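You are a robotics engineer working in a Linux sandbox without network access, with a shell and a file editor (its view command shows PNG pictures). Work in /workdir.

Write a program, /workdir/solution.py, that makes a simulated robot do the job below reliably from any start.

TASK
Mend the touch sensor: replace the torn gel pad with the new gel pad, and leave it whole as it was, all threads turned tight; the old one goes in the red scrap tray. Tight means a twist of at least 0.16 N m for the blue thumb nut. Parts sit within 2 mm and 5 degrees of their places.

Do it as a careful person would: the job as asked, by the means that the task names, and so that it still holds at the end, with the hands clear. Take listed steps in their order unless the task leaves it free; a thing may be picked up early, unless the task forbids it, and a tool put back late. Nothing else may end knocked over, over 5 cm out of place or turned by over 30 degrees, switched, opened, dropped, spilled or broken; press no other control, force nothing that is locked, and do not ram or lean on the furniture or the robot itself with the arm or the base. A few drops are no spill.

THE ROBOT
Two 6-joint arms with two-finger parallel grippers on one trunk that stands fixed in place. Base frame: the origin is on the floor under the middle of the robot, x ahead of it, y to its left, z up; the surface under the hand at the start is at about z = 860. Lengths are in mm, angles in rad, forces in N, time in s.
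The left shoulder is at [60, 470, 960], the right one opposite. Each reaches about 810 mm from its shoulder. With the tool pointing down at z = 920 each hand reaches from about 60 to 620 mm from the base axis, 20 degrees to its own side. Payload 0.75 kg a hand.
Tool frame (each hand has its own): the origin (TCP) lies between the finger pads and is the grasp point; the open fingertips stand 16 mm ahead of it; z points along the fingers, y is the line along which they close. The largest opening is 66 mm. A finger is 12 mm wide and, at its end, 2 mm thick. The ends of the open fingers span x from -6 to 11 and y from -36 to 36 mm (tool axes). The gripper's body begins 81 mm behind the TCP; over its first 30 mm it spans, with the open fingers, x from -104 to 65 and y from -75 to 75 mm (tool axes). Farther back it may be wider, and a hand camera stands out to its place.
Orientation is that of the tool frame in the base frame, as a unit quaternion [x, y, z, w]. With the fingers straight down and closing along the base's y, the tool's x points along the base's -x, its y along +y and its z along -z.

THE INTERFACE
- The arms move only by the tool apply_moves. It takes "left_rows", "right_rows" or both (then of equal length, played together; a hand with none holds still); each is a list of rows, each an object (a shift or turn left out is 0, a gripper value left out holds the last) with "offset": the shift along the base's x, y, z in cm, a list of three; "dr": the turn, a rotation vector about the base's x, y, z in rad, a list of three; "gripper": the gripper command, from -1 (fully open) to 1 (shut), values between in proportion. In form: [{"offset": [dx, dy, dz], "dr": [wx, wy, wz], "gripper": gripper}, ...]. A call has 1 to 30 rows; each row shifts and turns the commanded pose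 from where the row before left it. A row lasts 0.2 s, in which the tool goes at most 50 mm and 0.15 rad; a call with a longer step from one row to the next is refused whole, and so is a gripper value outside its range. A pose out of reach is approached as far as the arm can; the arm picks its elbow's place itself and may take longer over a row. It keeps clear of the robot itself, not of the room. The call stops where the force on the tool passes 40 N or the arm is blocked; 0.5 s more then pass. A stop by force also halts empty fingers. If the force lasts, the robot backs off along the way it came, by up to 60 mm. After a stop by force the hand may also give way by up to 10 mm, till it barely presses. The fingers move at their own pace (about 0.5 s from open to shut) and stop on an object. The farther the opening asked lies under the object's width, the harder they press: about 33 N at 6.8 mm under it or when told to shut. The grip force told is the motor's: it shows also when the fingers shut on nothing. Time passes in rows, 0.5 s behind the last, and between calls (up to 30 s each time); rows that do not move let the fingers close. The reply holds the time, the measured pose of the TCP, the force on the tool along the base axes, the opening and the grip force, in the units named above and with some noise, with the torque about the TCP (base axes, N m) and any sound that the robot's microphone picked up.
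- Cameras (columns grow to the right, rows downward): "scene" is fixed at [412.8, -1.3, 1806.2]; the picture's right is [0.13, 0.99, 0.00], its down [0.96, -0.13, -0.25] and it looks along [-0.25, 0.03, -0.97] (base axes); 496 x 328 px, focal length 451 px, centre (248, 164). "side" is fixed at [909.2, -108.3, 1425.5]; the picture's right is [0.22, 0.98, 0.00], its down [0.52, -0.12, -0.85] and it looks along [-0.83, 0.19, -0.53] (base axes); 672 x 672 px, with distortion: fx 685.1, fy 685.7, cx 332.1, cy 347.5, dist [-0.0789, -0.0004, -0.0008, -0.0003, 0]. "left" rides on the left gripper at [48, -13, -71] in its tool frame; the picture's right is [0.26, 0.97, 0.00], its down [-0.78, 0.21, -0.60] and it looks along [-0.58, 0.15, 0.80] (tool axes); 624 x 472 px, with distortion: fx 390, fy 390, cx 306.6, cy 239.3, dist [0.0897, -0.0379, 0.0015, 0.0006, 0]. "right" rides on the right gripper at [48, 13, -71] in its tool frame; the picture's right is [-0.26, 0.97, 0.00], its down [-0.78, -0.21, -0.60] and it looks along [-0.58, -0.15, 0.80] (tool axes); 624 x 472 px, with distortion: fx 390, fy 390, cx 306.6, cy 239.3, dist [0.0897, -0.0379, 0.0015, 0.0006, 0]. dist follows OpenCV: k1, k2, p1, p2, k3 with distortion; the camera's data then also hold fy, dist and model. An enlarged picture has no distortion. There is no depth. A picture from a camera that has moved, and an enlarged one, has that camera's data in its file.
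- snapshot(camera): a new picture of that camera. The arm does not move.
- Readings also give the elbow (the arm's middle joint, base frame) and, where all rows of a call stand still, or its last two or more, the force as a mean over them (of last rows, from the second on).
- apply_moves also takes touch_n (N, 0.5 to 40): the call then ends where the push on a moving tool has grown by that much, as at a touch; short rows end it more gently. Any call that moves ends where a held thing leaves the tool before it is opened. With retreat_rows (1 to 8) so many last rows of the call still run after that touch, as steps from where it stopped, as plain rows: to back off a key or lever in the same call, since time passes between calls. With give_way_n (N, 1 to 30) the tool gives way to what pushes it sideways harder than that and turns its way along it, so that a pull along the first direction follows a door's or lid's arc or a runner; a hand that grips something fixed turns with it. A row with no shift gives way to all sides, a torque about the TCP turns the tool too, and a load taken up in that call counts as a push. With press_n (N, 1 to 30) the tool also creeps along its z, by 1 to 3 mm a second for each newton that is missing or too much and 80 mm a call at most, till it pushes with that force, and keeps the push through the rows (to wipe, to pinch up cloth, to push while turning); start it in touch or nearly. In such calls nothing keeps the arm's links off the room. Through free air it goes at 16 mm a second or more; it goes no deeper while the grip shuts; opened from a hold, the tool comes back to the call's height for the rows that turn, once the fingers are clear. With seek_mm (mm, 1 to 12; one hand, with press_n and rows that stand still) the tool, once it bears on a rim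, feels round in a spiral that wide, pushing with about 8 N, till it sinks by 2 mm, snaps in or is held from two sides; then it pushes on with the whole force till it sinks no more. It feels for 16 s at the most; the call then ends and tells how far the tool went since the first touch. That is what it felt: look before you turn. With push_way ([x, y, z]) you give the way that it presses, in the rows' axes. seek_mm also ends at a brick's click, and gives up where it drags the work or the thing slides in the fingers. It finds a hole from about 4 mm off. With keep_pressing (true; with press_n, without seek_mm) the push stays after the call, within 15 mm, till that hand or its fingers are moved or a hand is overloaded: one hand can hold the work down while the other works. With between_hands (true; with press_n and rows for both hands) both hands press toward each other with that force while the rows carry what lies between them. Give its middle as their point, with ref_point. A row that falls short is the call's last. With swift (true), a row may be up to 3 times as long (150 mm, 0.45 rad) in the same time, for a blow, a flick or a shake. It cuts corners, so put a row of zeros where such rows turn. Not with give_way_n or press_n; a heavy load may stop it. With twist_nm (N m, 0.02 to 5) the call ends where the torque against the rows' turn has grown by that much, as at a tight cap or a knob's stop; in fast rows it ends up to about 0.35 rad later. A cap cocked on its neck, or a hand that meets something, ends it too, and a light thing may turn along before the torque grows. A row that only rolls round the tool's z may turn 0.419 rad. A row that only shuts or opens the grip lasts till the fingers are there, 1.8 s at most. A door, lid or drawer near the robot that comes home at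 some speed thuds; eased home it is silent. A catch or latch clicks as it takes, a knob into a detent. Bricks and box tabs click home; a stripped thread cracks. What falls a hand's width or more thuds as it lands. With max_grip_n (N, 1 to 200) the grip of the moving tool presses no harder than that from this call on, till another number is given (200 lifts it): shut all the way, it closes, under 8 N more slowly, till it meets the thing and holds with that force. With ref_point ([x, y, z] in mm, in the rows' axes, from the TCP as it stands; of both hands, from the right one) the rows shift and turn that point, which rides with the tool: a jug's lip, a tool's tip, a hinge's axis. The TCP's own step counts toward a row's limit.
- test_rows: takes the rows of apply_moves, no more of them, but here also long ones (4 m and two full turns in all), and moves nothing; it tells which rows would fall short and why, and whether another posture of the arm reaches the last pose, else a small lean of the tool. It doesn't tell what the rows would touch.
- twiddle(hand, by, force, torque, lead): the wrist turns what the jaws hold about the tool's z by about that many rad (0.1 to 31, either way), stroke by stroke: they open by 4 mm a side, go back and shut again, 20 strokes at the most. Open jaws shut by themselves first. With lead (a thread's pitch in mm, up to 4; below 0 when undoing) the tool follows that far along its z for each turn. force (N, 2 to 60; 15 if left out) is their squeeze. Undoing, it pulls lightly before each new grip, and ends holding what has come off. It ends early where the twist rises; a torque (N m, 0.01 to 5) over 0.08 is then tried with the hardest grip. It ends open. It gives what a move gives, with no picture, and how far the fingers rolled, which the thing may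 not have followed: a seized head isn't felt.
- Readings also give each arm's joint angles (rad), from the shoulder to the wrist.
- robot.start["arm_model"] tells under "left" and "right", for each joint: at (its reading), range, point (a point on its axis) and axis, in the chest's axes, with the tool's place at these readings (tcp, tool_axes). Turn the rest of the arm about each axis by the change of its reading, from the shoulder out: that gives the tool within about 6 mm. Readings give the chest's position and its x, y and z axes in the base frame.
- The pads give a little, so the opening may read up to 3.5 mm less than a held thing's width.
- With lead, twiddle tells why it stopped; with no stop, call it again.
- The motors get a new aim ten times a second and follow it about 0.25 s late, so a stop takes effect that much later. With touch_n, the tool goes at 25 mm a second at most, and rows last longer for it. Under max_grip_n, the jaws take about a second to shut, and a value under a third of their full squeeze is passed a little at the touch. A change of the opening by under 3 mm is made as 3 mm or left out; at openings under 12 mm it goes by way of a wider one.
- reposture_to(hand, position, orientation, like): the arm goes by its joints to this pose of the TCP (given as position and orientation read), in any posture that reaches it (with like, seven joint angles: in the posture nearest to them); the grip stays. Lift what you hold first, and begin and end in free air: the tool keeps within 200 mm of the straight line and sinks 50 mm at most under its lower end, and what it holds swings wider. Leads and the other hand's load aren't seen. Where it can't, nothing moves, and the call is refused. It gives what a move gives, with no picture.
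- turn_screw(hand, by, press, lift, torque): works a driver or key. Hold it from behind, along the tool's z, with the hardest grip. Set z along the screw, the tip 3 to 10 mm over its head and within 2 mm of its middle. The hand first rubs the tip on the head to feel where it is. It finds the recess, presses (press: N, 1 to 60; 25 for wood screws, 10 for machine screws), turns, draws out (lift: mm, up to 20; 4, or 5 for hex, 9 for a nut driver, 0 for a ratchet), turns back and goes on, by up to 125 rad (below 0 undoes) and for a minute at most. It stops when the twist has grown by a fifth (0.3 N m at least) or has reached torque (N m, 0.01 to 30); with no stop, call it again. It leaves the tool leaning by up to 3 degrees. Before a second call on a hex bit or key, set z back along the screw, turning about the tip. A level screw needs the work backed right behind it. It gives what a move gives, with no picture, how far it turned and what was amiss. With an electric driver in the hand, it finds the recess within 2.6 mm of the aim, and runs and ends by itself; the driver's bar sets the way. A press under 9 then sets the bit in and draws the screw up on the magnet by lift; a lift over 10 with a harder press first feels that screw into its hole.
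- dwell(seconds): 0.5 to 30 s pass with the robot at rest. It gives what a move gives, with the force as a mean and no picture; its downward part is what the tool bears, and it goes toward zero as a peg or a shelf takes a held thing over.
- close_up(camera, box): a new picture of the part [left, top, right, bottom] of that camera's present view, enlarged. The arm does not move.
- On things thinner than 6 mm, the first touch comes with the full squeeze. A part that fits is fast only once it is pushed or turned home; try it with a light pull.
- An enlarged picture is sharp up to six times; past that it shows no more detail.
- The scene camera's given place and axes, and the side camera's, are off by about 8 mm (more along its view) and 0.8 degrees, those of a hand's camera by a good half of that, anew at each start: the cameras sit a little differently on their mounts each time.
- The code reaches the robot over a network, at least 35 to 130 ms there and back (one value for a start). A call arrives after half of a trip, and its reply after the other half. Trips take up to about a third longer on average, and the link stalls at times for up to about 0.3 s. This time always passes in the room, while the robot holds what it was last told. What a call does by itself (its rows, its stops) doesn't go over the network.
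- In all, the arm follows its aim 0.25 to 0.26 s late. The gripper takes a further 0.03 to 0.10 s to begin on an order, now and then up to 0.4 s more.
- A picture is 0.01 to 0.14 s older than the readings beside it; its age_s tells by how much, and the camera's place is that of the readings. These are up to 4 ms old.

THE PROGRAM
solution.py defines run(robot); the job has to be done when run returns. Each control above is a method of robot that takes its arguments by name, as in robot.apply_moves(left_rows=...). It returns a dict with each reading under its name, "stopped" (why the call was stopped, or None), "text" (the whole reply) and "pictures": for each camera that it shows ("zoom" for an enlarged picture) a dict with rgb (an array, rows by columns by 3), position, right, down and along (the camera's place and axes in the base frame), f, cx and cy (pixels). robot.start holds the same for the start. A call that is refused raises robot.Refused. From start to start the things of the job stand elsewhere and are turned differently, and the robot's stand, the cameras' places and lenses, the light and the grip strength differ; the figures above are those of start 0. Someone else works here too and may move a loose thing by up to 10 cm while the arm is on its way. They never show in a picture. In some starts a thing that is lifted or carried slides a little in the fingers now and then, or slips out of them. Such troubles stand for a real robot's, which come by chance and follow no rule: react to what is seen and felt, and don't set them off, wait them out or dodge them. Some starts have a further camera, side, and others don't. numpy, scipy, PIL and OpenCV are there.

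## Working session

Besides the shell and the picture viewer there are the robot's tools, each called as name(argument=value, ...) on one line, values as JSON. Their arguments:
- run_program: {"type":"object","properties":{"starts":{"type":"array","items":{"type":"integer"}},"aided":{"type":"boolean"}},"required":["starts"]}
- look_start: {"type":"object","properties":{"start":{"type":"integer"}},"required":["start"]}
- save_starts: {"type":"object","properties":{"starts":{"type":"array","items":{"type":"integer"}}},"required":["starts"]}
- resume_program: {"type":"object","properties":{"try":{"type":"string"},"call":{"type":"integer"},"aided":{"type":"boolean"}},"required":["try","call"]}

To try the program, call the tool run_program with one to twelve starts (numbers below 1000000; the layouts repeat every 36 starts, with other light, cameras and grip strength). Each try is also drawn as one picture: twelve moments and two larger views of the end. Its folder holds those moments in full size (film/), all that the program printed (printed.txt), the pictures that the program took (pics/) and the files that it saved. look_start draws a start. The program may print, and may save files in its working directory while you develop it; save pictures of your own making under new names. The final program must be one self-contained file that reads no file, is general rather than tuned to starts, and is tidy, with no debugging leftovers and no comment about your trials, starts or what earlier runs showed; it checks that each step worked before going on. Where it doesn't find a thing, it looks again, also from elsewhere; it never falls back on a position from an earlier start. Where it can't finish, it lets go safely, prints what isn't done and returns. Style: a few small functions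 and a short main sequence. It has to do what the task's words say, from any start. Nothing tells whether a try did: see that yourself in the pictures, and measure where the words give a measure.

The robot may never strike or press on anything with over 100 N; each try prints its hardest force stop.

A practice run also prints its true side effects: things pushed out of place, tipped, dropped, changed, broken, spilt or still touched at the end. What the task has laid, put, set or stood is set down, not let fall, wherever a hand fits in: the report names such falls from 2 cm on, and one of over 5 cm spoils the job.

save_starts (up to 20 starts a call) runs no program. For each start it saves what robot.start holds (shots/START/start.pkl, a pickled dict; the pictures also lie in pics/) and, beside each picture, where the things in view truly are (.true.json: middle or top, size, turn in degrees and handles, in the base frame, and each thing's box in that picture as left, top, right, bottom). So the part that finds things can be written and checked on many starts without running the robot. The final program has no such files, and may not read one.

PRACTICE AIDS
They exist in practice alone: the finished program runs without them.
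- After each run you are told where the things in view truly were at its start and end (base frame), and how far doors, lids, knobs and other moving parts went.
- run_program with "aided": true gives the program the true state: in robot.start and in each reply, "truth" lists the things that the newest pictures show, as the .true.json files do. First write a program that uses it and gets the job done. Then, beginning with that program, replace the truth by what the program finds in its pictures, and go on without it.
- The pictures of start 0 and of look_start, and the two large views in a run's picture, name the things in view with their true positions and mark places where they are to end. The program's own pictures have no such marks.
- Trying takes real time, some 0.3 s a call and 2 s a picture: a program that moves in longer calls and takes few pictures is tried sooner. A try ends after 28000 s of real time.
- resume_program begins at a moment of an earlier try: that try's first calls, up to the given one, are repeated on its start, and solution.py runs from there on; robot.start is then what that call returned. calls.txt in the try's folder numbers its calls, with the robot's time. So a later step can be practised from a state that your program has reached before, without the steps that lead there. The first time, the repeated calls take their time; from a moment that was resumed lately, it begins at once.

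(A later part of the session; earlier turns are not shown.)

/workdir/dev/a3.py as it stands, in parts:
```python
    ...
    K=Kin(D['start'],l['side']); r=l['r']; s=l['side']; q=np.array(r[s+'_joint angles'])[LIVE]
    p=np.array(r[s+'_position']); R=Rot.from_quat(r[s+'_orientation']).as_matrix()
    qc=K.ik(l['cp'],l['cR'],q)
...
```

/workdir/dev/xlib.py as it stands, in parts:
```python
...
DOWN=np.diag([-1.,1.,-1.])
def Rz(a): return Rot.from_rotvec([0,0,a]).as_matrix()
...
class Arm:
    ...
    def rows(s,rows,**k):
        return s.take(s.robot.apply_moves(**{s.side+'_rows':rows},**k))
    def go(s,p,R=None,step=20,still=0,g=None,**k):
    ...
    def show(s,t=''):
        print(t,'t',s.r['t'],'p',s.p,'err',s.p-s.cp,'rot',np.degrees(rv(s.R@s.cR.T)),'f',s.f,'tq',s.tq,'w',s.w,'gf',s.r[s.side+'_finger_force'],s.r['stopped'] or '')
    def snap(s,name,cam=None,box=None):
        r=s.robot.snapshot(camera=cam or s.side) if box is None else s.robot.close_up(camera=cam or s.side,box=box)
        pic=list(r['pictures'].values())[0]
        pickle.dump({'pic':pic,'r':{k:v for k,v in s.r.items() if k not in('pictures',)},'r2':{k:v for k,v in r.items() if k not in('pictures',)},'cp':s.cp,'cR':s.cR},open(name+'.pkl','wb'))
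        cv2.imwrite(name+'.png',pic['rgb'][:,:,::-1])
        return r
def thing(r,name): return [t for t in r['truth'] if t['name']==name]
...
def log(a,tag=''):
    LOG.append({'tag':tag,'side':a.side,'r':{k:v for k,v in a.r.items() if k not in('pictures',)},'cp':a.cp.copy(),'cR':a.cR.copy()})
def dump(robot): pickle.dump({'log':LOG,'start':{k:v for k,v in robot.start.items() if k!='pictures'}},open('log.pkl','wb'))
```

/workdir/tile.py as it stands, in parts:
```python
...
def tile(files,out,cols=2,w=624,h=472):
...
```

View /workdir/t.png

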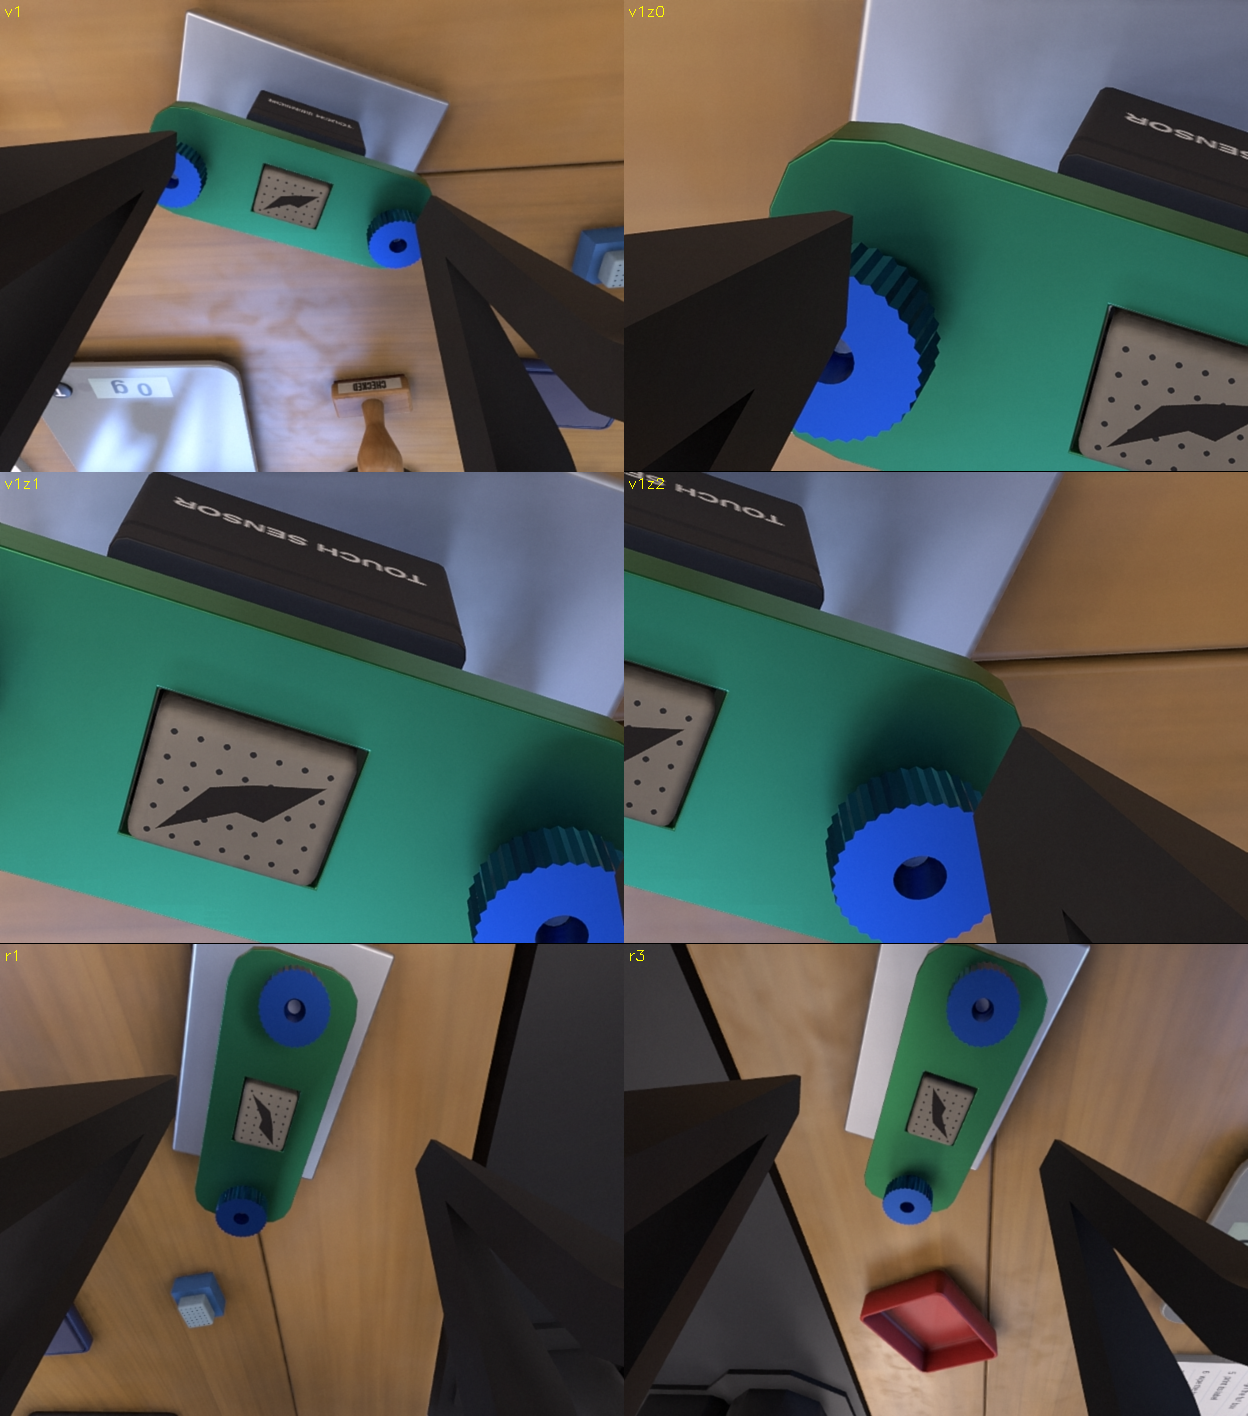

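```bash
cd /workdir/dev; cat > f1.py <<'E'
import pickle,cv2,numpy as np,sys
sys.path.insert(0,'/workdir'); from tile import tile
ims=[]
for i in (0,1,2,5,9,20):
    s=pickle.load(open(f'../shots/{i}/start.pkl','rb'))
    for h in('left','right'):
        p=s['pictures'][h]; print(i,h,p['f'],p['cx'],p['cy'],p['dist'],p['rgb'].shape)
        ims.append(p['rgb'][:,:,::-1].copy())
tile(ims,'/workdir/t.png',4,400,303)
E
python3 f1.py
```

```text
0 left 390.0 306.6 239.3 [ 0.0897 -0.0379  0.0015  0.0006  0.    ] (472, 624, 3)
0 right 390.0 306.6 239.3 [ 0.0897 -0.0379  0.0015  0.0006  0.    ] (472, 624, 3)
1 left 390.0 306.6 239.3 [ 0.0897 -0.0379  0.0015  0.0006  0.    ] (472, 624, 3)
1 right 390.0 306.6 239.3 [ 0.0897 -0.0379  0.0015  0.0006  0.    ] (472, 624, 3)
2 left 390.0 306.6 239.3 [ 0.0897 -0.0379  0.0015  0.0006  0.    ] (472, 624, 3)
2 right 390.0 306.6 239.3 [ 0.0897 -0.0379  0.0015  0.0006  0.    ] (472, 624, 3)
5 left 390.0 306.6 239.3 [ 0.0897 -0.0379  0.0015  0.0006  0.    ] (472, 624, 3)
5 right 390.0 306.6 239.3 [ 0.0897 -0.0379  0.0015  0.0006  0.    ] (472, 624, 3)
9 left 390.0 306.6 239.3 [ 0.0897 -0.0379  0.0015  0.0006  0.    ] (472, 624, 3)
9 right 390.0 306.6 239.3 [ 0.0897 -0.0379  0.0015  0.0006  0.    ] (472, 624, 3)
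20 left 390.0 306.6 239.3 [ 0.0897 -0.0379  0.0015  0.0006  0.    ] (472, 624, 3)
20 right 390.0 306.6 239.3 [ 0.0897 -0.0379  0.0015  0.0006  0.    ] (472, 624, 3)
```

View /workdir/t.png

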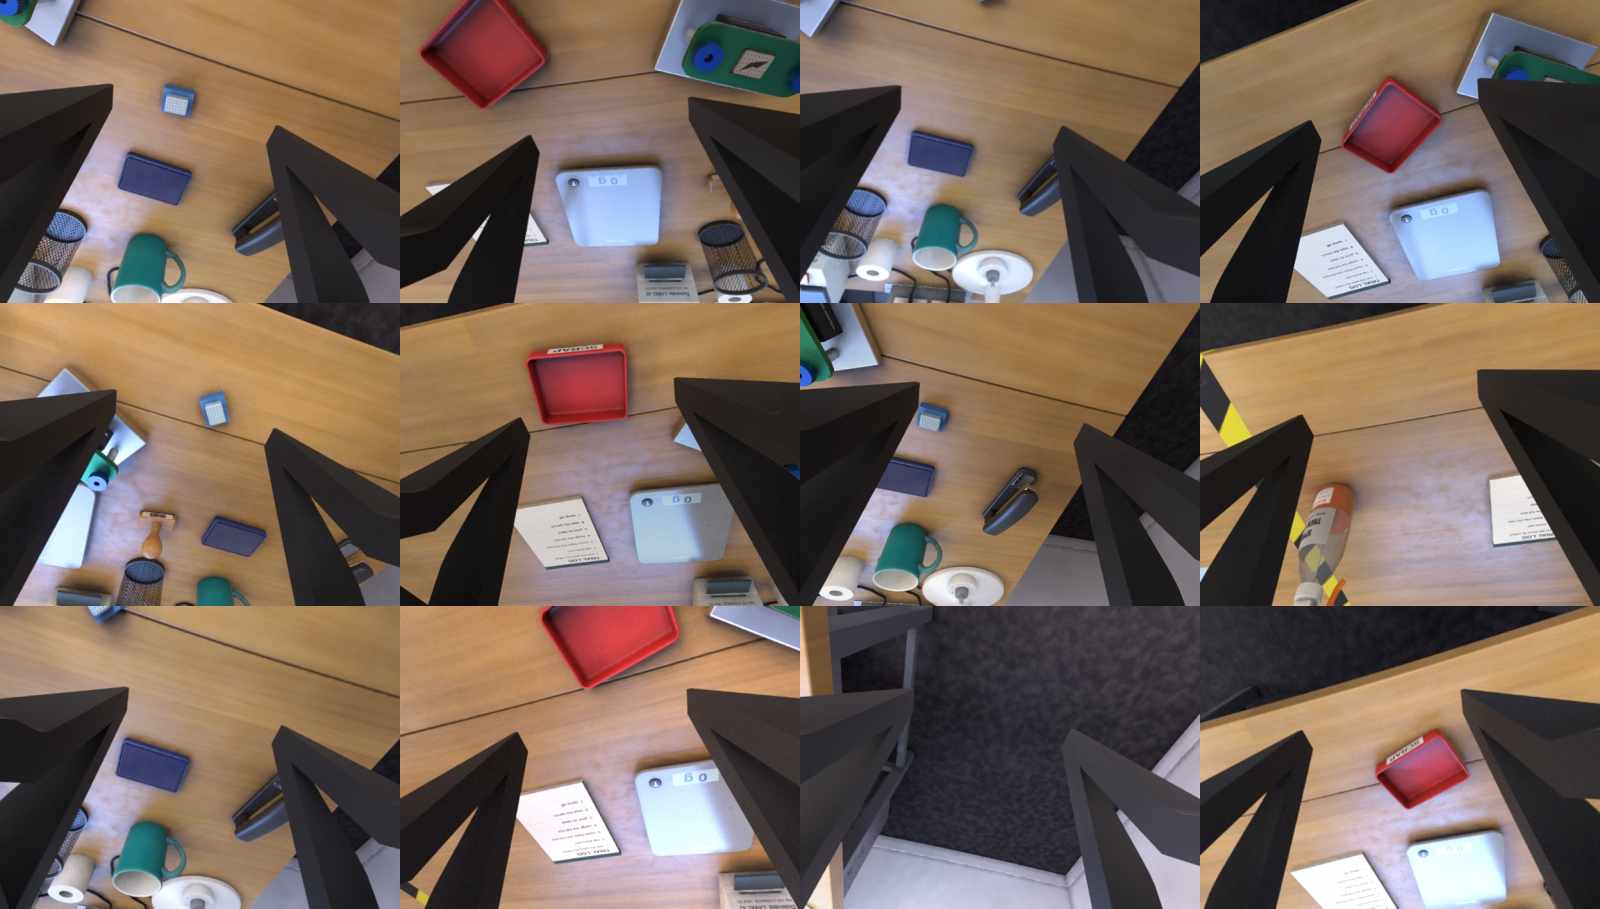

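```bash
cd /workdir/dev; cat > e3.py <<'E'
def run(robot):
    A={h:Arm(robot,h) for h in('left','right')}
    b=thing(robot.start,'sensor body')[0]; c=np.array(b['centre']); a=np.radians(b['yaw']+90)
    pickle.dump({k:v for k,v in robot.start.items() if k!='pictures'},open('start.pkl','wb'))
    home={'left':[330,380,1050],'right':[330,-380,1050]}
    for h in A: A[h].go(home[h],DOWN)
    for h in A:
        L=A[h]
        for k,g in enumerate([-1,-0.6,-0.2,0.2,0.6]):
            L.rows([{'gripper':g}]); L.rows([{'offset':[0,0,0]}]*2); L.snap(f'{h}_g{k}'); L.show()
        L.rows([{'gripper':-1}])
        L.go([c[0],c[1],1040],Rz(a-1.2)@DOWN)
        L.go([c[0],c[1],1005],Rz(a-1.6)@DOWN)
        for k in range(9):
            L.go(L.cp,Rz(a-1.6+0.4*k)@DOWN,still=2); L.snap(f'{h}_r{k}'); L.show()
        for k in range(2):
            L.go(L.cp,Rz(a+1.6-0.8*(k+1))@DOWN,still=2); L.snap(f'{h}_rb{k}'); L.show()
        ex=Rz(a)[:,0]; ey=Rz(a)[:,1]
        for k,d in enumerate([(0,0,40),(0,0,0),(0,0,-25),(0,30,-15),(0,0,-15),(0,-30,-15),(0,0,-15),(-30,0,-15),(0,0,-15),(20,0,-15),(0,0,-15)]):
            L.go(np.array([c[0],c[1],1005+d[2]])+ex*d[0]+ey*d[1],still=2); L.snap(f'{h}_t{k}'); L.show()
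        L.go(L.cp+[0,0,60]); L.go(home[h],DOWN)
E
cat xlib.py e3.py > ../solution.py
```

```text
(no output)
```

run_program(starts=[28,27], aided=true)

```text
start 28: the program ran to its end; ended at 119 s after 130 calls; force stops 0; side effects: none; picture: runs/006_start28/film.png
truly, at the start (base frame, mm): sensor body middle [296.0, -25.0, 900.0], turned -82.0 degrees; gel pad middle [333.0, 239.0, 873.0], turned -76.0 degrees; bezel middle [296.0, -25.0, 930.0], turned -82.0 degrees; blue thumb nut middle [290.0, 17.0, 940.0], turned -82.0 degrees; blue thumb nut middle [302.0, -68.0, 940.0], turned -82.0 degrees; torn gel pad middle [296.0, -25.0, 923.0], turned -82.0 degrees; red scrap tray top [338.0, -198.0, 864.0], turned 100.0 degrees; scrap tray middle [338.0, -198.0, 873.0], turned 100.0 degrees; rubber stamp middle [540.0, 50.0, 899.0], turned -82.0 degrees; kitchen scale tare button middle [507.0, -192.0, 879.0], slid to -0.0 (shut 0.0, open 2.0); ink pad middle [540.0, 190.0, 866.0], turned -94.0 degrees; kitchen scale middle [595.0, -140.0, 869.0], turned -92.0 degrees; stapler arm middle [551.0, 380.0, 901.0], turned to -0.0 degrees (shut 0.0, open 9.0)
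truly, at the end (base frame, mm): sensor body middle [296.0, -25.0, 900.0], turned -82.0 degrees; gel pad middle [333.0, 239.0, 873.0], turned -76.0 degrees; bezel middle [296.0, -25.0, 930.0], turned -82.0 degrees; blue thumb nut middle [290.0, 17.0, 940.0], turned -82.0 degrees; blue thumb nut middle [302.0, -68.0, 940.0], turned -82.0 degrees; torn gel pad middle [296.0, -25.0, 923.0], turned -82.0 degrees; red scrap tray top [338.0, -198.0, 864.0], turned 100.0 degrees; scrap tray middle [338.0, -198.0, 873.0], turned 100.0 degrees; stapler arm middle [551.0, 380.0, 901.0], turned to -0.0 degrees (shut 0.0, open 9.0); stapler middle [550.0, 380.0, 876.0], turned -15.0 degrees; kitchen scale tare button middle [507.0, -192.0, 879.0], slid to -0.0 (shut 0.0, open 2.0); notepad middle [600.0, -370.0, 864.0], turned -87.0 degrees; ink pad middle [540.0, 190.0, 866.0], turned -94.0 degrees; kitchen scale middle [595.0, -140.0, 869.0], turned -92.0 degrees; rubber stamp middle [540.0, 50.0, 899.0], turned -82.0 degrees; mug middle [700.0, 230.0, 907.0], turned 110.0 degrees
truly, parts that move: kitchen scale tare button slides from 0 (shut) to 2 (open) mm: -0 at the start, -0 to -0 on the way, -0 at the end; stapler arm turns from 0 (shut) to 9 (open) degrees: -0 at the start, -0 to -0 on the way, -0 at the end
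1 -24.7 995.1] err [-1.9  0.3 -9.9] rot [-0.65  0.32 -0.37] f [2.2 4.8 0.4] tq [-0.01 -0.1  -0.04] w 66.0 gf 0.0 
 t 87.5 p [294.6 -25.4 995.1] err [-1.4 -0.4 -9.9] rot [-0.6   0.42 -0.55] f [1.7 4.6 1. ] tq [ 0.07  0.01 -0.02] w 66.0 gf 0.2 
 t 89.2 p [293.4 -26.3 995.5] err [-2.6 -1.3 -9.5] rot [-0.78  1.09 -0.07] f [1.6 2.2 0.6] tq [-0.15  0.03 -0.01] w 66.0 gf 0.0 
 t 90.8 p [293.4 -26.5 996.9] err [-2.6 -1.5 -8.1] rot [-0.52  1.28 -0.25] f [2.  3.9 0.7] tq [-0.13  0.06  0.03] w 66.0 gf 0.0 
 t 92.4 p [ 292.9  -26.9 1001.4] err [-3.1 -1.9 -3.6] rot [-0.64  1.54  0.01] f [-1.2 -1.7 -0.6] tq [-0.12  0.01 -0.04] w 66.0 gf 0.0 
 t 94.0 p [ 292.9  -26.9 1001.4] err [-3.1 -1.9 -3.6] rot [-0.62  1.57 -0.34] f [ 0.4 -2.  -0.7] tq [ 0.03  0.   -0.01] w 66.0 gf 0.0 
 t 96.2 p [ 295.   -25.2 1000. ] err [-1.  -0.2 -5. ] rot [-0.06  1.13  0.27] f [3.2 5.5 2.1] tq [-0.09  0.03  0.01] w 66.0 gf 0.1 
 t 98.5 p [295.9 -26.5 995.2] err [-0.1 -1.5 -9.8] rot [-0.51  0.65 -0.32] f [3.2 4.6 0.6] tq [-0.03  0.09  0.01] w 66.0 gf 0.0 
 t 99.9 p [ 295.   -28.2 1040.9] err [-1.  -3.2 -4.1] rot [ 0.09  0.35 -0.32] f [-3.4 -8.  -3.8] tq [ 0.13 -0.02 -0.01] w 66.0 gf 0.0 
 t 101.3 p [295.9 -26.2 995.7] err [-0.1 -1.2 -9.3] rot [-0.51  0.65 -0.32] f [4.  6.5 1.9] tq [-0.09  0.05  0.  ] w 66.0 gf 0.0 
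 t 102.7 p [295.3 -27.  970.1] err [-0.7 -2.  -9.9] rot [-0.51  0.65 -0.32] f [3.6 7.  1.6] tq [-0.1   0.05  0.01] w 66.0 gf 0.1 
 t 104.1 p [289.7   1.2 986.4] err [-2.12 -3.51 -3.6 ] rot [ 0.21  0.24 -0.09] f [-3.9 -7.9 -3. ] tq [0.11 0.01 0.  ] w 66.0 gf 0.0 
 t 105.5 p [293.3 -25.4 977.2] err [ -2.7  -0.4 -12.8] rot [-0.86  0.86 -0.32] f [4.5 8.  1.8] tq [-0.08  0.13 -0.01] w 66.0 gf 0.0 
 t 107.0 p [298.6 -55.6 979.2] err [ -1.58  -0.89 -10.8 ] rot [-0.74  0.75 -0.32] f [4.9 7.5 1.4] tq [-0.07  0.06  0.01] w 66.0 gf 0.0 
 t 108.4 p [293.2 -28.9 987.3] err [-2.8 -3.9 -2.7] rot [ 0.21  0.24 -0.2 ] f [-2.6 -7.5 -2.7] tq [ 0.12 -0.04  0.01] w 66.0 gf 0.0 
 t 109.8 p [264.6 -29.6 978.3] err [ -1.69  -0.42 -11.7 ] rot [-0.86  0.74 -0.09] f [3.9 7.1 2.1] tq [-0.11  0.14 -0.03] w 66.0 gf 0.0 
 t 111.2 p [292.9 -28.1 987.2] err [-3.1 -3.1 -2.8] rot [ 0.21  0.24 -0.43] f [-3.5 -5.6 -1.2] tq [ 0.16 -0.03  0.  ] w 66.0 gf 0.0 
 t 112.6 p [312.4 -25.2 987.4] err [-3.41 -2.98 -2.6 ] rot [ 0.21  0.24 -0.32] f [-3.9 -8.2 -2.6] tq [ 0.1  -0.06 -0.03] w 66.0 gf 0.1 
 t 114.1 p [295.2 -26.4 978.1] err [ -0.8  -1.4 -11.9] rot [-0.86  0.74 -0.2 ] f [4.6 8.8 1.6] tq [-0.1   0.08 -0.01] w 66.0 gf 0.1

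start 27: the program ran to its end; ended at 130 s after 130 calls; force stops 0; side effects: none; picture: runs/006_start27/film.png
truly, at the start (base frame, mm): sensor body middle [294.0, 17.0, 900.0], turned -92.0 degrees; gel pad middle [414.0, 6.0, 873.0], turned 108.0 degrees; bezel middle [294.0, 17.0, 930.0], turned -92.0 degrees; blue thumb nut middle [295.0, 60.0, 940.0], turned -92.0 degrees; blue thumb nut middle [292.0, -26.0, 940.0], turned -92.0 degrees; torn gel pad middle [294.0, 17.0, 923.0], turned -92.0 degrees; red scrap tray top [406.0, -147.0, 864.0], turned -92.0 degrees; scrap tray middle [406.0, -147.0, 873.0], turned -92.0 degrees; kitchen scale tare button middle [507.0, -142.0, 879.0], slid to -0.0 (shut 0.0, open 2.0); rubber stamp middle [540.0, 100.0, 899.0], turned -82.0 degrees; kitchen scale middle [595.0, -90.0, 869.0], turned -92.0 degrees; ink pad middle [540.0, 240.0, 866.0], turned -94.0 degrees; notepad middle [600.0, -320.0, 864.0], turned -87.0 degrees
truly, at the end (base frame, mm): sensor body middle [294.0, 17.0, 900.0], turned -92.0 degrees; gel pad middle [414.0, 6.0, 873.0], turned 108.0 degrees; bezel middle [294.0, 17.0, 930.0], turned -92.0 degrees; blue thumb nut middle [295.0, 60.0, 940.0], turned -92.0 degrees; blue thumb nut middle [292.0, -26.0, 940.0], turned -92.0 degrees; torn gel pad middle [294.0, 17.0, 923.0], turned -92.0 degrees; red scrap tray top [406.0, -147.0, 864.0], turned -92.0 degrees; stapler arm middle [551.0, 430.0, 901.0], turned to -0.0 degrees (shut 0.0, open 9.0); stapler middle [550.0, 430.0, 876.0], turned -15.0 degrees; scrap tray middle [406.0, -147.0, 873.0], turned -92.0 degrees; ink pad middle [540.0, 240.0, 866.0], turned -94.0 degrees; notepad middle [600.0, -320.0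, 864.0], turned -87.0 degrees; kitchen scale tare button middle [507.0, -142.0, 879.0], slid to -0.0 (shut 0.0, open 2.0); spray bottle middle [493.0, -700.0, 959.0], turned -90.0 degrees; rubber stamp middle [540.0, 100.0, 899.0], turned -82.0 degrees; mug middle [700.0, 280.0, 907.0], turned 110.0 degrees
truly, parts that move: kitchen scale tare button slides from 0 (shut) to 2 (open) mm: -0 at the start, -0 to -0 on the way, -0 at the end; stapler arm turns from 0 (shut) to 9 (open) degrees: -0 at the start, -0 to -0 on the way, -0 at the end
  0.9 ] f [ 5.3 11.7  2.7] tq [-0.15  0.05 -0.02] w 66.0 gf 0.0 
 t 94.5 p [293.6  11.3 989.9] err [ -0.4  -5.7 -15.1] rot [-1.37  0.37  0.85] f [ 5.1 10.   1.5] tq [-0.11  0.09 -0.01] w 66.0 gf 0.0 
 t 96.2 p [294.5  10.9 989.1] err [  0.5  -6.1 -15.9] rot [-1.16  0.6   0.87] f [ 5.  10.9  1.9] tq [-0.03  0.06  0.01] w 66.0 gf 0.0 
 t 98.0 p [294.1  10.2 989.6] err [  0.1  -6.8 -15.4] rot [-1.09  1.17  0.83] f [ 1.   2.4 -0.8] tq [ 0.06  0.07 -0.01] w 66.0 gf 0.0 
 t 99.8 p [293.2  10.6 994.8] err [ -0.8  -6.4 -10.2] rot [-0.72  1.31  0.82] f [-2.7 -4.2 -2.7] tq [ 0.11 -0.12  0.02] w 66.0 gf 0.1 
 t 101.6 p [ 292.7   10.3 1002.1] err [-1.3 -6.7 -2.9] rot [-0.56  1.38  0.81] f [-3.7 -8.6 -2.3] tq [ 0.13 -0.08  0.  ] w 66.0 gf 0.0 
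 t 104.0 p [295.1  10.4 993.3] err [  1.1  -6.6 -11.7] rot [-0.75  0.93  1.09] f [2.4 5.8 1.1] tq [-0.11  0.1   0.03] w 66.0 gf 0.1 
 t 106.3 p [295.9  10.3 989.6] err [  1.9  -6.7 -15.4] rot [-1.14  0.36  0.85] f [ 5.6 11.   2.1] tq [-0.07  0.1   0.01] w 66.0 gf 0.0 
 t 107.9 p [ 296.4   10.6 1041.3] err [ 2.4 -6.4 -3.7] rot [ 0.11 -0.23  0.74] f [1.1 2.9 0.7] tq [-0.11  0.1   0.  ] w 66.0 gf 0.1 
 t 109.5 p [295.9  10.2 989. ] err [  1.9  -6.8 -16. ] rot [-1.03  0.36  0.97] f [ 5.5 11.5  2.4] tq [-0.1   0.03  0.03] w 66.0 gf 0.2 
 t 111.1 p [295.5   9.7 965. ] err [  1.5  -7.3 -15. ] rot [-1.03  0.36  0.97] f [ 4.5 10.1  1.9] tq [-0.1   0.09 -0.04] w 66.0 gf 0.1 
 t 112.7 p [295.3  39.  987.5] err [ 0.25 -7.98 -2.5 ] rot [ 0.22 -0.35  0.97] f [-3.1 -6.  -1.2] tq [ 0.12 -0.03  0.04] w 66.0 gf 0.0 
 t 114.3 p [292.9  11.4 974.8] err [ -1.1  -5.6 -15.2] rot [-1.14  0.36  0.85] f [ 5.  10.3  0.5] tq [-0.11  0.03  0.01] w 66.0 gf 0.1 
 t 115.9 p [292.8 -18.6 977.4] err [ -0.15  -5.62 -12.6 ] rot [-1.03  0.36  0.85] f [4.8 8.9 1.1] tq [-0.09  0.06 -0.02] w 66.0 gf 0.0 
 t 117.4 p [294.3   8.3 987.7] err [ 0.3 -8.7 -2.3] rot [ 0.22 -0.35  0.97] f [-3.8 -7.2 -2. ] tq [ 0.11 -0.03  0.01] w 66.0 gf 0.0 
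 t 119.0 p [263.6  11.9 976.6] err [ -0.42  -6.15 -13.4 ] rot [-1.03  0.25  1.08] f [ 3.6 10.2  1.5] tq [-0.09  0.08  0.03] w 66.0 gf 0.1 
 t 120.6 p [293.    8.7 987.6] err [-1.  -8.3 -2.4] rot [ 0.22 -0.35  0.85] f [-4.7 -7.9 -2.6] tq [ 0.12 -0.08  0.02] w 66.0 gf 0.1 
 t 122.1 p [312.9   8.1 987. ] err [-1.09 -8.2  -3.  ] rot [ 0.11 -0.35  0.85] f [-4.6 -8.6 -3. ] tq [ 0.1  -0.06 -0.01] w 66.0 gf 0.1 
 t 123.5 p [293.5  10.7 974.9] err [ -0.5  -6.3 -15.1] rot [-1.14  0.36  1.08] f [ 5.9 10.5  2.9] tq [-0.14  0.02  0.02] w 66.0 gf 0.1
```

```bash
cd /workdir/dev; cat > vis.py <<'E'
import numpy as np, cv2, pickle
from scipy.spatial.transform import Rotation as Rot
from scipy.ndimage import map_coordinates
np.set_printoptions(precision=2,suppress=True,linewidth=200)
def Rv(v): return Rot.from_rotvec(v).as_matrix()
def rv(R): return Rot.from_matrix(R).as_rotvec()
def pose(p=(0,0,0),R=np.eye(3)):
    T=np.eye(4); T[:3,:3]=R; T[:3,3]=p; return T
inv=np.linalg.inv
def app(T,P): return np.asarray(P,float)@T[:3,:3].T+T[:3,3]
def cam_pose(pic): return pose(pic['position'],Rot.from_matrix(np.array([pic['right'],pic['down'],pic['along']]).T).as_matrix())
def tool_pose(r,s): return pose(r[s+'_position'],Rot.from_quat(r[s+'_orientation']).as_matrix())
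def intr(pic): return np.array([[pic['f'],0,pic['cx']],[0,pic.get('fy',pic['f']),pic['cy']],[0,0,1.]]),np.array(pic.get('dist',np.zeros(5)),float)
OFF=0.5
def project(pic,P):
    x,y=P[:,0]/P[:,2],P[:,1]/P[:,2]; k1,k2,p1,p2,k3=pic.get('dist',np.zeros(5)); r=np.minimum(x*x+y*y,1.5); g=1+k1*r+k2*r*r+k3*r**3
    return np.stack([pic['f']*(x*g+2*p1*x*y+p2*(r+2*x*x))+pic['cx']-OFF,pic.get('fy',pic['f'])*(y*g+p1*(r+2*y*y)+2*p2*x*y)+pic['cy']-OFF],1)
def rays(pic,uv):
    K,d=intr(pic); n=cv2.undistortPoints(np.asarray(uv,float).reshape(-1,1,2)+OFF,K,d).reshape(-1,2)
    return np.c_[n,np.ones(len(n))]
def on_plane(pic,C,uv,z):
    d=rays(pic,uv)@C[:3,:3].T
    return C[:3,3]+d*((z-C[2,3])/d[:,2])[:,None]
def rect(l,w,r=0,n=3):
    a=np.linspace(0,np.pi/2,n+1) if r else np.array([0.])
    q=np.c_[l/2-r+r*np.cos(a),w/2-r+r*np.sin(a)]
    return np.vstack([q,(q*[-1,1])[::-1],-q,(q*[1,-1])[::-1]])
def disc(d,x=0,n=32):
    a=np.arange(n)*2*np.pi/n; return np.c_[x+d/2*np.cos(a),d/2*np.sin(a)]
class Prism:
    def __init__(s,name,poly,z0,z1,use='tbv',solid=True):
        s.name,s.poly,s.z0,s.z1,s.use,s.solid=name,poly,z0,z1,use,solid
        e=np.roll(poly,-1,0)-poly; s.len=np.linalg.norm(e,axis=1); s.t=e/s.len[:,None]; s.n=np.c_[s.t[:,1],-s.t[:,0]]; s.d=(s.n*poly).sum(1)
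    def edges(s,eye,gap):
        front=s.n@eye[:2]>s.d; out=[]
        cum=np.r_[0,np.cumsum(s.len)]; u=np.arange(gap/2,cum[-1],gap); i=np.searchsorted(cum,u)-1
        xy=s.poly[i]+s.t[i]*(u-cum[i])[:,None]; t=np.c_[s.t[i],0*u]; f=front[i]
        if 't' in s.use: out+=[(np.c_[xy,0*u+s.z1][f],t[f],'tf'),(np.c_[xy,0*u+s.z1][~f],t[~f],'tb')]
        if 'b' in s.use: out.append((np.c_[xy,0*u+s.z0][f],-t[f],'b'))
        if 'v' in s.use:
            z=np.arange(s.z0+gap/2,s.z1,gap)
            for k in np.flatnonzero(front!=np.roll(front,1)):
                out.append((np.c_[np.tile(s.poly[k],(len(z),1)),z],np.tile([0,0,-1. if front[k] else 1.],(len(z),1)),'v'))
        return out
    def hides(s,eye,P,m=0.2):
        N=np.vstack([np.c_[s.n,0*s.d],[0,0,1],[0,0,-1]]); d=np.r_[s.d,s.z1,-s.z0]-m
        a=d-N@eye; b=(P-eye)@N.T
        with np.errstate(divide='ignore',invalid='ignore'): t=a/b
        return np.where(b<0,t,0).max(1)<np.minimum(np.where(b>0,t,1).min(1),1)
def samples(model,eye,gap):
    E=[(P,t,m.name+'_'+k) for m in model for P,t,k in m.edges(eye,gap)]
    P=np.vstack([e[0] for e in E]); t=np.vstack([e[1] for e in E]); lab=np.concatenate([[e[2]]*len(e[0]) for e in E if len(e[0])])
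    ok=np.ones(len(P),bool)
    for m in model:
        if m.solid: ok&=~m.hides(eye,P)
    return P[ok],t[ok],lab[ok]
def feature(pic):
    return cv2.GaussianBlur(np.log(pic['rgb'].astype(np.float32)+15),(0,0),0.7)
def find_edges(F,uv,nrm,L):
    s=np.arange(-L-1,L+1.01,0.5); tan=nrm[:,::-1]*[1,-1]
    prof=0
    for k in(-1.5,0,1.5):
        g=(uv[:,None]+nrm[:,None]*s[None,:,None]+tan[:,None]*k).astype(np.float32)
        prof=prof+cv2.remap(F,g[...,0],g[...,1],cv2.INTER_LINEAR,borderMode=cv2.BORDER_REPLICATE)/3
    d=np.linalg.norm(prof[:,2:]-prof[:,:-2],axis=2); s=s[1:-1]
    peak=(d[:,1:-1]>=d[:,2:])&(d[:,1:-1]>=d[:,:-2])
    score=np.where(peak,np.minimum(d[:,1:-1],0.12+0.2*d[:,1:-1])*np.exp(-0.5*(s[1:-1]/(0.8*L))**2),0)
    j=score.argmax(1)+1; i=np.arange(len(j)); a,b,c=d[i,j-1],d[i,j],d[i,j+1]
    return s[j]+0.25*(a-c)/np.minimum(a-2*b+c,-1e-6),np.where(score.max(1)>0,b,0)
def fit(pic,C,model,T0,sig,mask=None,Ls=(10,6,3,2),gap=1.5,dbg=None):
    F=feature(pic); T=T0.copy(); Ci=inv(C); h,w=F.shape[:2]; x=np.zeros(6)
    mk=lambda x: pose(T0[:3,3]+x[:3],Rv(x[3:])@T0[:3,:3])
    for L in Ls:
        P,t,lab=samples(model,app(inv(T),C[:3,3]),gap)
        Pc=app(Ci@T,P); uv=project(pic,Pc); tg=project(pic,app(Ci@T,P+0.1*t))-uv; tg/=np.linalg.norm(tg,axis=1)[:,None]+1e-9
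        nrm=tg[:,::-1]*[-1,1]
        ok=(Pc[:,2]>10)&(uv>3).all(1)&(uv<[w-4,h-4]).all(1)
        if mask is not None: ok[ok]=mask[uv[ok,1].astype(int),uv[ok,0].astype(int)]==0
        P,uv,nrm,lab,Pc=P[ok],uv[ok],nrm[ok],lab[ok],Pc[ok]
        off,strength=find_edges(F,uv,nrm,L); goal=(uv*nrm).sum(1)+off; w0=np.clip((strength-0.03)/0.08,0,1)
        res=lambda x:(project(pic,app(Ci@mk(x),P))*nrm).sum(1)-goal
        J=np.stack([(res(x+d)-res(x))/d.sum() for d in np.diag([.01]*3+[1e-4]*3)],1)
        r0=res(x); x0=x.copy()
        for c in np.geomspace(L,max(L/5,0.6),6):
            r=r0+J@(x-x0); W=w0/(1+(r/c)**2)**2/(4*c*c)
            H=J.T@(J*W[:,None])+np.diag(1/np.square(sig))
            x=x-np.linalg.solve(H,J.T@(W*r)+x/np.square(sig))
        T=mk(x)
    r=res(x); good=(abs(r)<1.0)&(w0>0.3)
    if dbg is not None: dbg.update(uv=project(pic,app(Ci@T,P)),good=good,lab=lab,r=-r*Pc[:,2]/pic['f'],w=w0,H=H)
    return T,good.mean()
def draw(pic,dbg,k=2):
    im=cv2.resize(pic['rgb'][:,:,::-1],None,fx=k,fy=k,interpolation=cv2.INTER_CUBIC)
    for (u,v),g in zip(dbg['uv'],dbg['good']): cv2.circle(im,(int(round((u+.5)*k-.5)),int(round((v+.5)*k-.5))),1,(0,255,255) if g else (0,0,255),-1)
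    return im
def sensor_model():
    return [Prism('base',rect(125,85),0,12),Prism('bezel',rect(110,44,10),66,74),Prism('win',rect(26,22),66,74,'t',False)]+\
      [m for x in(-43,43) for m in(Prism('nut',disc(21.6,x),77,87),Prism('nh',disc(6.4,x),77,87,'t',False),Prism('post',disc(10,x),12,66,'v'))]+[Prism('house',rect(46,40),12,54)]
def green(pic):
    r,g,b=np.moveaxis(pic['rgb'].astype(float),2,0); return ((g>1.25*r+5)&(g>0.95*b)).astype(np.uint8)
def bezel_guess(pic,C,near):
    m=green(pic); n,l,st,ce=cv2.connectedComponentsWithStats(m); k=1+st[1:,4].argmax()
    P=on_plane(pic,C,np.argwhere(l==k)[:,::-1],932)
    (x,y),(a,b),ang=cv2.minAreaRect(P[:,:2].astype(np.float32))
    return pose([x,y,860],Rv([0,0,np.radians(ang+(90 if b>a else 0))]))
def dark(pic): return cv2.dilate(cv2.morphologyEx((pic['rgb'].max(2)<55).astype(np.uint8),cv2.MORPH_OPEN,np.ones((7,7))),np.ones((7,7)))
E
cat > v1.py <<'E'
from vis import *
import sys; sys.path.insert(0,'/workdir'); from tile import tile
ims=[]
for f in ['left_r0','left_r4','right_r2','right_t0']:
    D=pickle.load(open(f'../runs/006_start28/{f}.pkl','rb')); pic=D['pic']; C=cam_pose(pic)
    T0=bezel_guess(pic,C,None); d={}
    M=sensor_model()
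    T,q=fit(pic,C,[m for m in M if m.name in('bezel','win','nut','nh')],T0,[20,20,20,.1,.1,.1],dark(pic),Ls=(16,12,8,4,3))
    T,q=fit(pic,C,M,T,[20,20,20,.1,.1,.1],dark(pic),Ls=(4,3,2),dbg=d)
    print(f,T[:3,3],np.degrees(T[:2,2]),q); ims.append(draw(pic,d)[:600,200:1100])
tile(ims,'/workdir/t.png',2,900,600)
E
python3 v1.py
```

```text
left_r0 [298.22 -25.03 851.63] [-0.37 -0.25] 0.7976653696498055
left_r4 [299.51 -23.24 851.94] [ 1.01 -1.43] 0.6869851729818781
right_r2 [293.34 -34.86 860.44] [2.13 1.16] 0.6622137404580153
right_t0 [289.55 -35.23 860.17] [3.31 1.6 ] 0.7942664418212478
```

View /workdir/t.png

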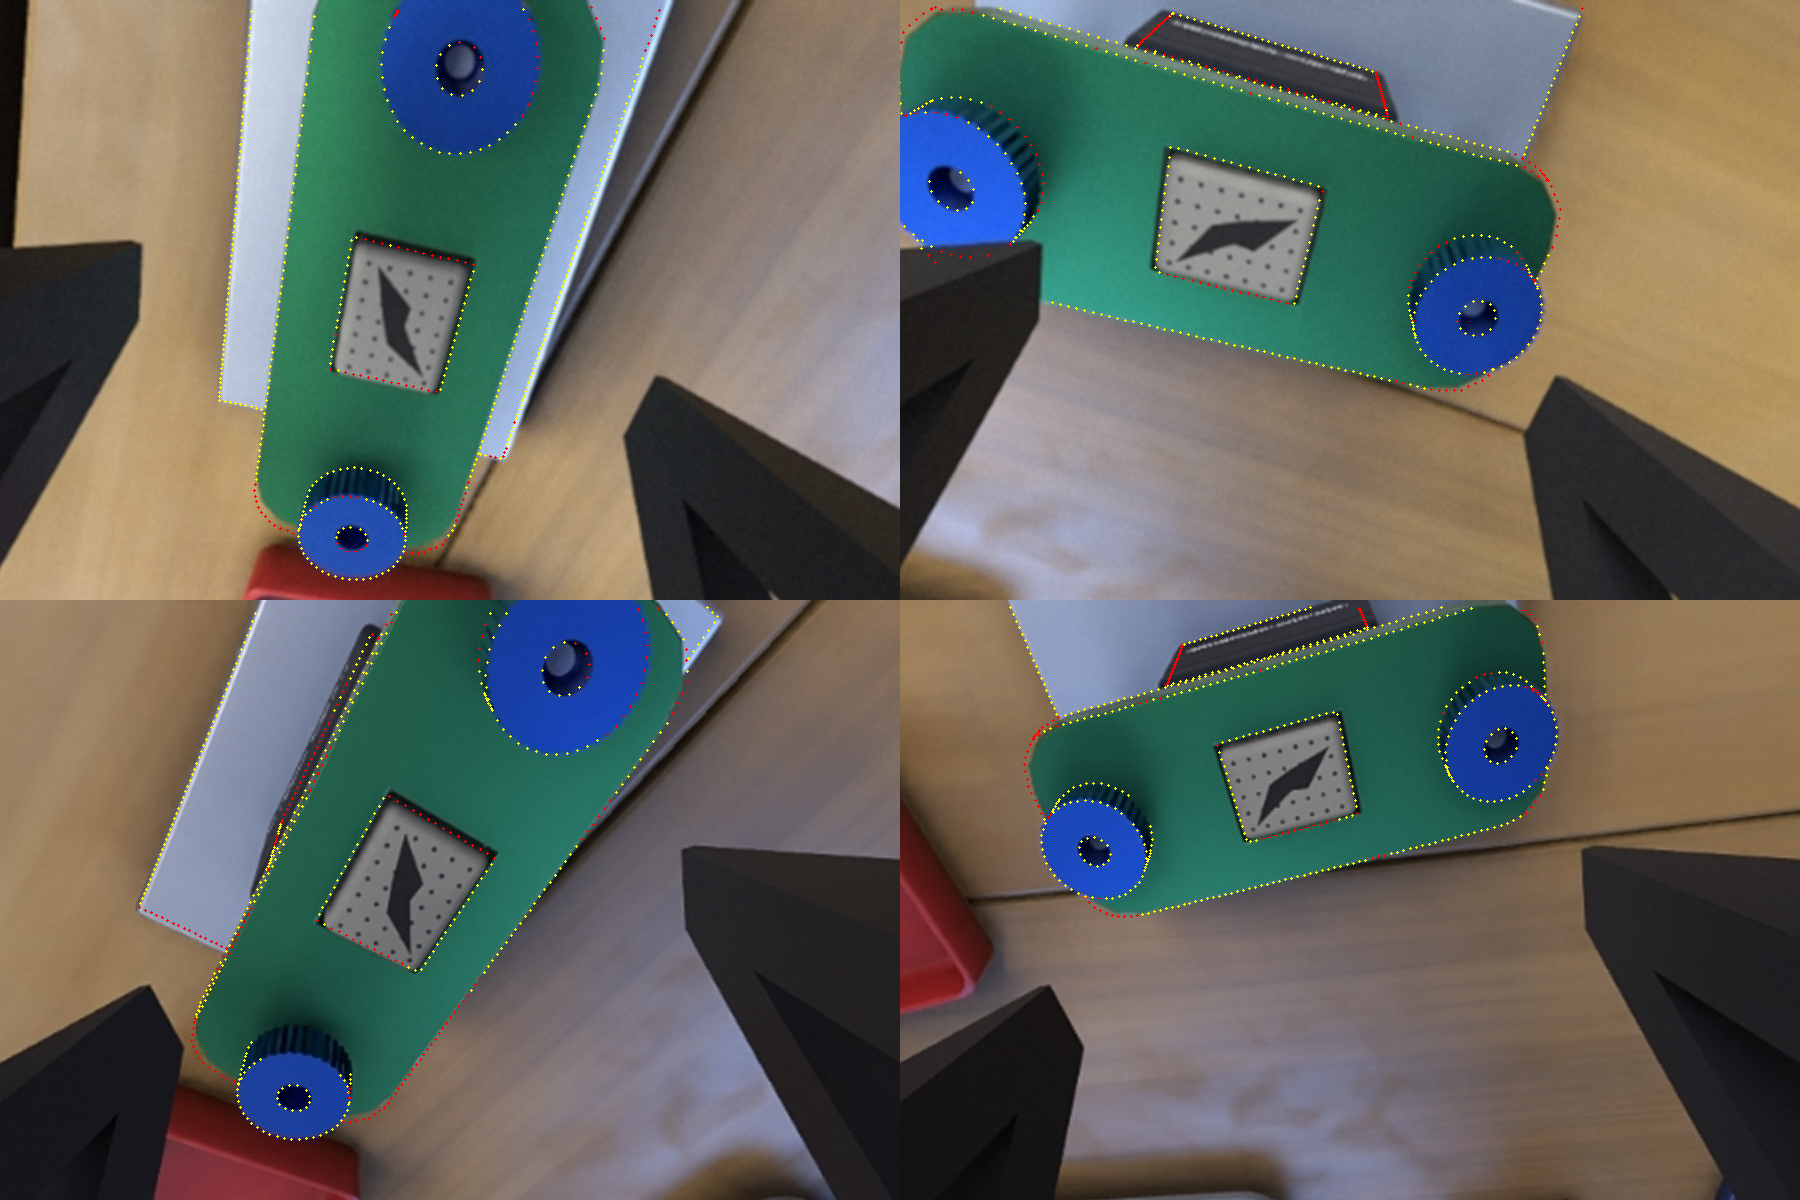

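```bash
cd /workdir/dev; cat > dims.py <<'E'
from vis import *
from scipy.spatial import cKDTree
def refine(views,build,th,free,iters=6,Ls=(4,3,2,2,2,2),sigs=None):
    """views: list of dict(pic,C,T,mask); build(th,view)->model"""
    for it in range(iters):
        L=Ls[min(it,len(Ls)-1)]; A=np.zeros((len(free),)*2); b=np.zeros(len(free)); qs=[]
        for v in views:
            pic,C=v['pic'],v['C']; M=build(th,v)
            v['T'],q=fit(pic,C,M,v['T'],v.get('sig',[20,20,20,.1,.1,.1]),v['mask'],Ls=(L,)); qs.append(q); T=v['T']
            def curve(M,T,gap):
                P,t,lab=samples(M,app(inv(T),C[:3,3]),gap); uv=project(pic,app(inv(C)@T,P)); tg=project(pic,app(inv(C)@T,P+.1*t))-uv
                tg/=np.linalg.norm(tg,axis=1)[:,None]+1e-9; return P,uv,tg[:,::-1]*[-1,1],np.array([l.replace('_tf','_t').replace('_tb','_t') for l in lab])
            P,uv,n,lab=curve(M,T,1.0); h,w=pic['rgb'].shape[:2]
            ok=(uv>3).all(1)&(uv<[w-4,h-4]).all(1); ok[ok]=v['mask'][uv[ok,1].astype(int),uv[ok,0].astype(int)]==0
            P,uv,n,lab=P[ok],uv[ok],n[ok],lab[ok]
            off,st=find_edges(feature(pic),uv,n,L); g=uv+n*off[:,None]; W=np.clip((st-.03)/.08,0,1)/(1+(off/(L/2.5))**2)**2
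            def res(M,T):
                _,u2,n2,l2=curve(M,T,0.4); r=np.zeros(len(g))
                for l in set(lab):
                    a=lab==l; c=l2==l
                    if c.any():
                        j=cKDTree(u2[c]).query(g[a])[1]; r[a]=((u2[c][j]-g[a])*n2[c][j]).sum(1)
                return r
            r=res(M,T); J=[]
            for k in free: J.append(np.clip((res(build({**th,k:th[k]+.2},v),T)-res(build({**th,k:th[k]-.2},v),T))/.4,-15,15))
            for d in np.diag([.01]*3+[1e-4]*3):
                J.append(((project(pic,app(inv(C)@pose(T[:3,3]+d[:3],Rv(d[3:])@T[:3,:3]),P))-uv)*n).sum(1)/d.sum())
            J=np.array(J).T; H=J.T@(J*W[:,None]); gg=J.T@(W*r); k=len(free)
            H[k:,k:]+=np.diag(1/np.square(v.get('sig',[20,20,20,.1,.1,.1])))
            S=H[:k,k:]@inv(H[k:,k:]); A+=H[:k,:k]-S@H[k:,:k]; b+=gg[:k]-S@gg[k:]
        d=-np.linalg.solve(A+np.eye(len(b))*3,b)
        for k,x in zip(free,d): th[k]+=x
        print(it,round(np.mean(qs),3),{k:round(float(th[k]),2) for k in free})
    return th
E
cat > v2.py <<'E'
from dims import *
import glob
th=dict(bh=12,bl=125,bw=85,r=13,wl=26.5,ww=22.5,nd=21.4,nz=77,nt=87,nh=6.2,sx=43,hl=50,hw=42,hz=54,zb=66)
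def build(t,v=None):
    return [Prism('base',rect(t['bl'],t['bw']),0,t['bh'],'t'),Prism('bezel',rect(110,44,t['r']),t['zb'],74),Prism('win',rect(t['wl'],t['ww']),66,74,'t',False)]+\
      [m for x in(-t['sx'],t['sx']) for m in(Prism('nut',disc(t['nd'],x),t['nz'],t['nt']),Prism('nh',disc(t['nh'],x),77,t['nt'],'t',False),Prism('post',disc(10,x),12,66,'v'))]+[Prism('house',rect(t['hl'],t['hw'],2),t['bh'],t['hz'],'bv')]
views=[]
for f in sorted(glob.glob('../runs/006_start2[78]/*_[rt]*.pkl'))[::3]+glob.glob('../runs/004_start0/[rv]?.pkl'):
    D=pickle.load(open(f,'rb')); pic=D['pic']; C=cam_pose(pic); M=build(th); mask=dark(pic)
    T,q=fit(pic,C,[m for m in M if m.name in('bezel','nut','nh')],bezel_guess(pic,C,None),[20,20,20,.1,.1,.1],mask,Ls=(16,12,8,4,3))
    T,q=fit(pic,C,M,T,[20,20,20,.1,.1,.1],mask,Ls=(6,4,3,2))
    if q>0.55: views.append(dict(pic=pic,C=C,T=T,mask=mask))
    else: print('bad',f,q)
refine(views,build,th,[k for k in th if k not in('hz',)],5)
E
time python3 v2.py
```

```text
bad ../runs/006_start27/right_r2.pkl 0.47246376811594204
bad ../runs/006_start28/left_r7.pkl 0.3815789473684211
bad ../runs/006_start28/left_t7.pkl 0.25430210325047803
0 0.722 {'bh': 14.58, 'bl': 124.47, 'bw': 84.52, 'r': 12.4, 'wl': 26.53, 'ww': 21.93, 'nd': 21.65, 'nz': 78.07, 'nt': 87.12, 'nh': 6.38, 'sx': 43.09, 'hl': 50.74, 'hw': 41.92, 'zb': 66.48}
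1 0.839 {'bh': 15.72, 'bl': 124.19, 'bw': 84.34, 'r': 12.14, 'wl': 26.51, 'ww': 21.69, 'nd': 21.75, 'nz': 78.37, 'nt': 87.19, 'nh': 6.45, 'sx': 43.12, 'hl': 50.99, 'hw': 41.98, 'zb': 66.52}
2 0.886 {'bh': 16.25, 'bl': 124.02, 'bw': 84.23, 'r': 12.08, 'wl': 26.46, 'ww': 21.56, 'nd': 21.78, 'nz': 78.46, 'nt': 87.21, 'nh': 6.48, 'sx': 43.12, 'hl': 51.13, 'hw': 41.9, 'zb': 66.63}
3 0.89 {'bh': 16.57, 'bl': 123.94, 'bw': 84.24, 'r': 12.05, 'wl': 26.44, 'ww': 21.46, 'nd': 21.8, 'nz': 78.53, 'nt': 87.24, 'nh': 6.49, 'sx': 43.11, 'hl': 51.17, 'hw': 41.92, 'zb': 66.68}
4 0.896 {'bh': 16.76, 'bl': 123.89, 'bw': 84.27, 'r': 12.03, 'wl': 26.43, 'ww': 21.4, 'nd': 21.81, 'nz': 78.58, 'nt': 87.27, 'nh': 6.49, 'sx': 43.11, 'hl': 51.17, 'hw': 41.98, 'zb': 66.7}
real	0m45.340s
user	0m45.100s
sys	0m0.138s
```

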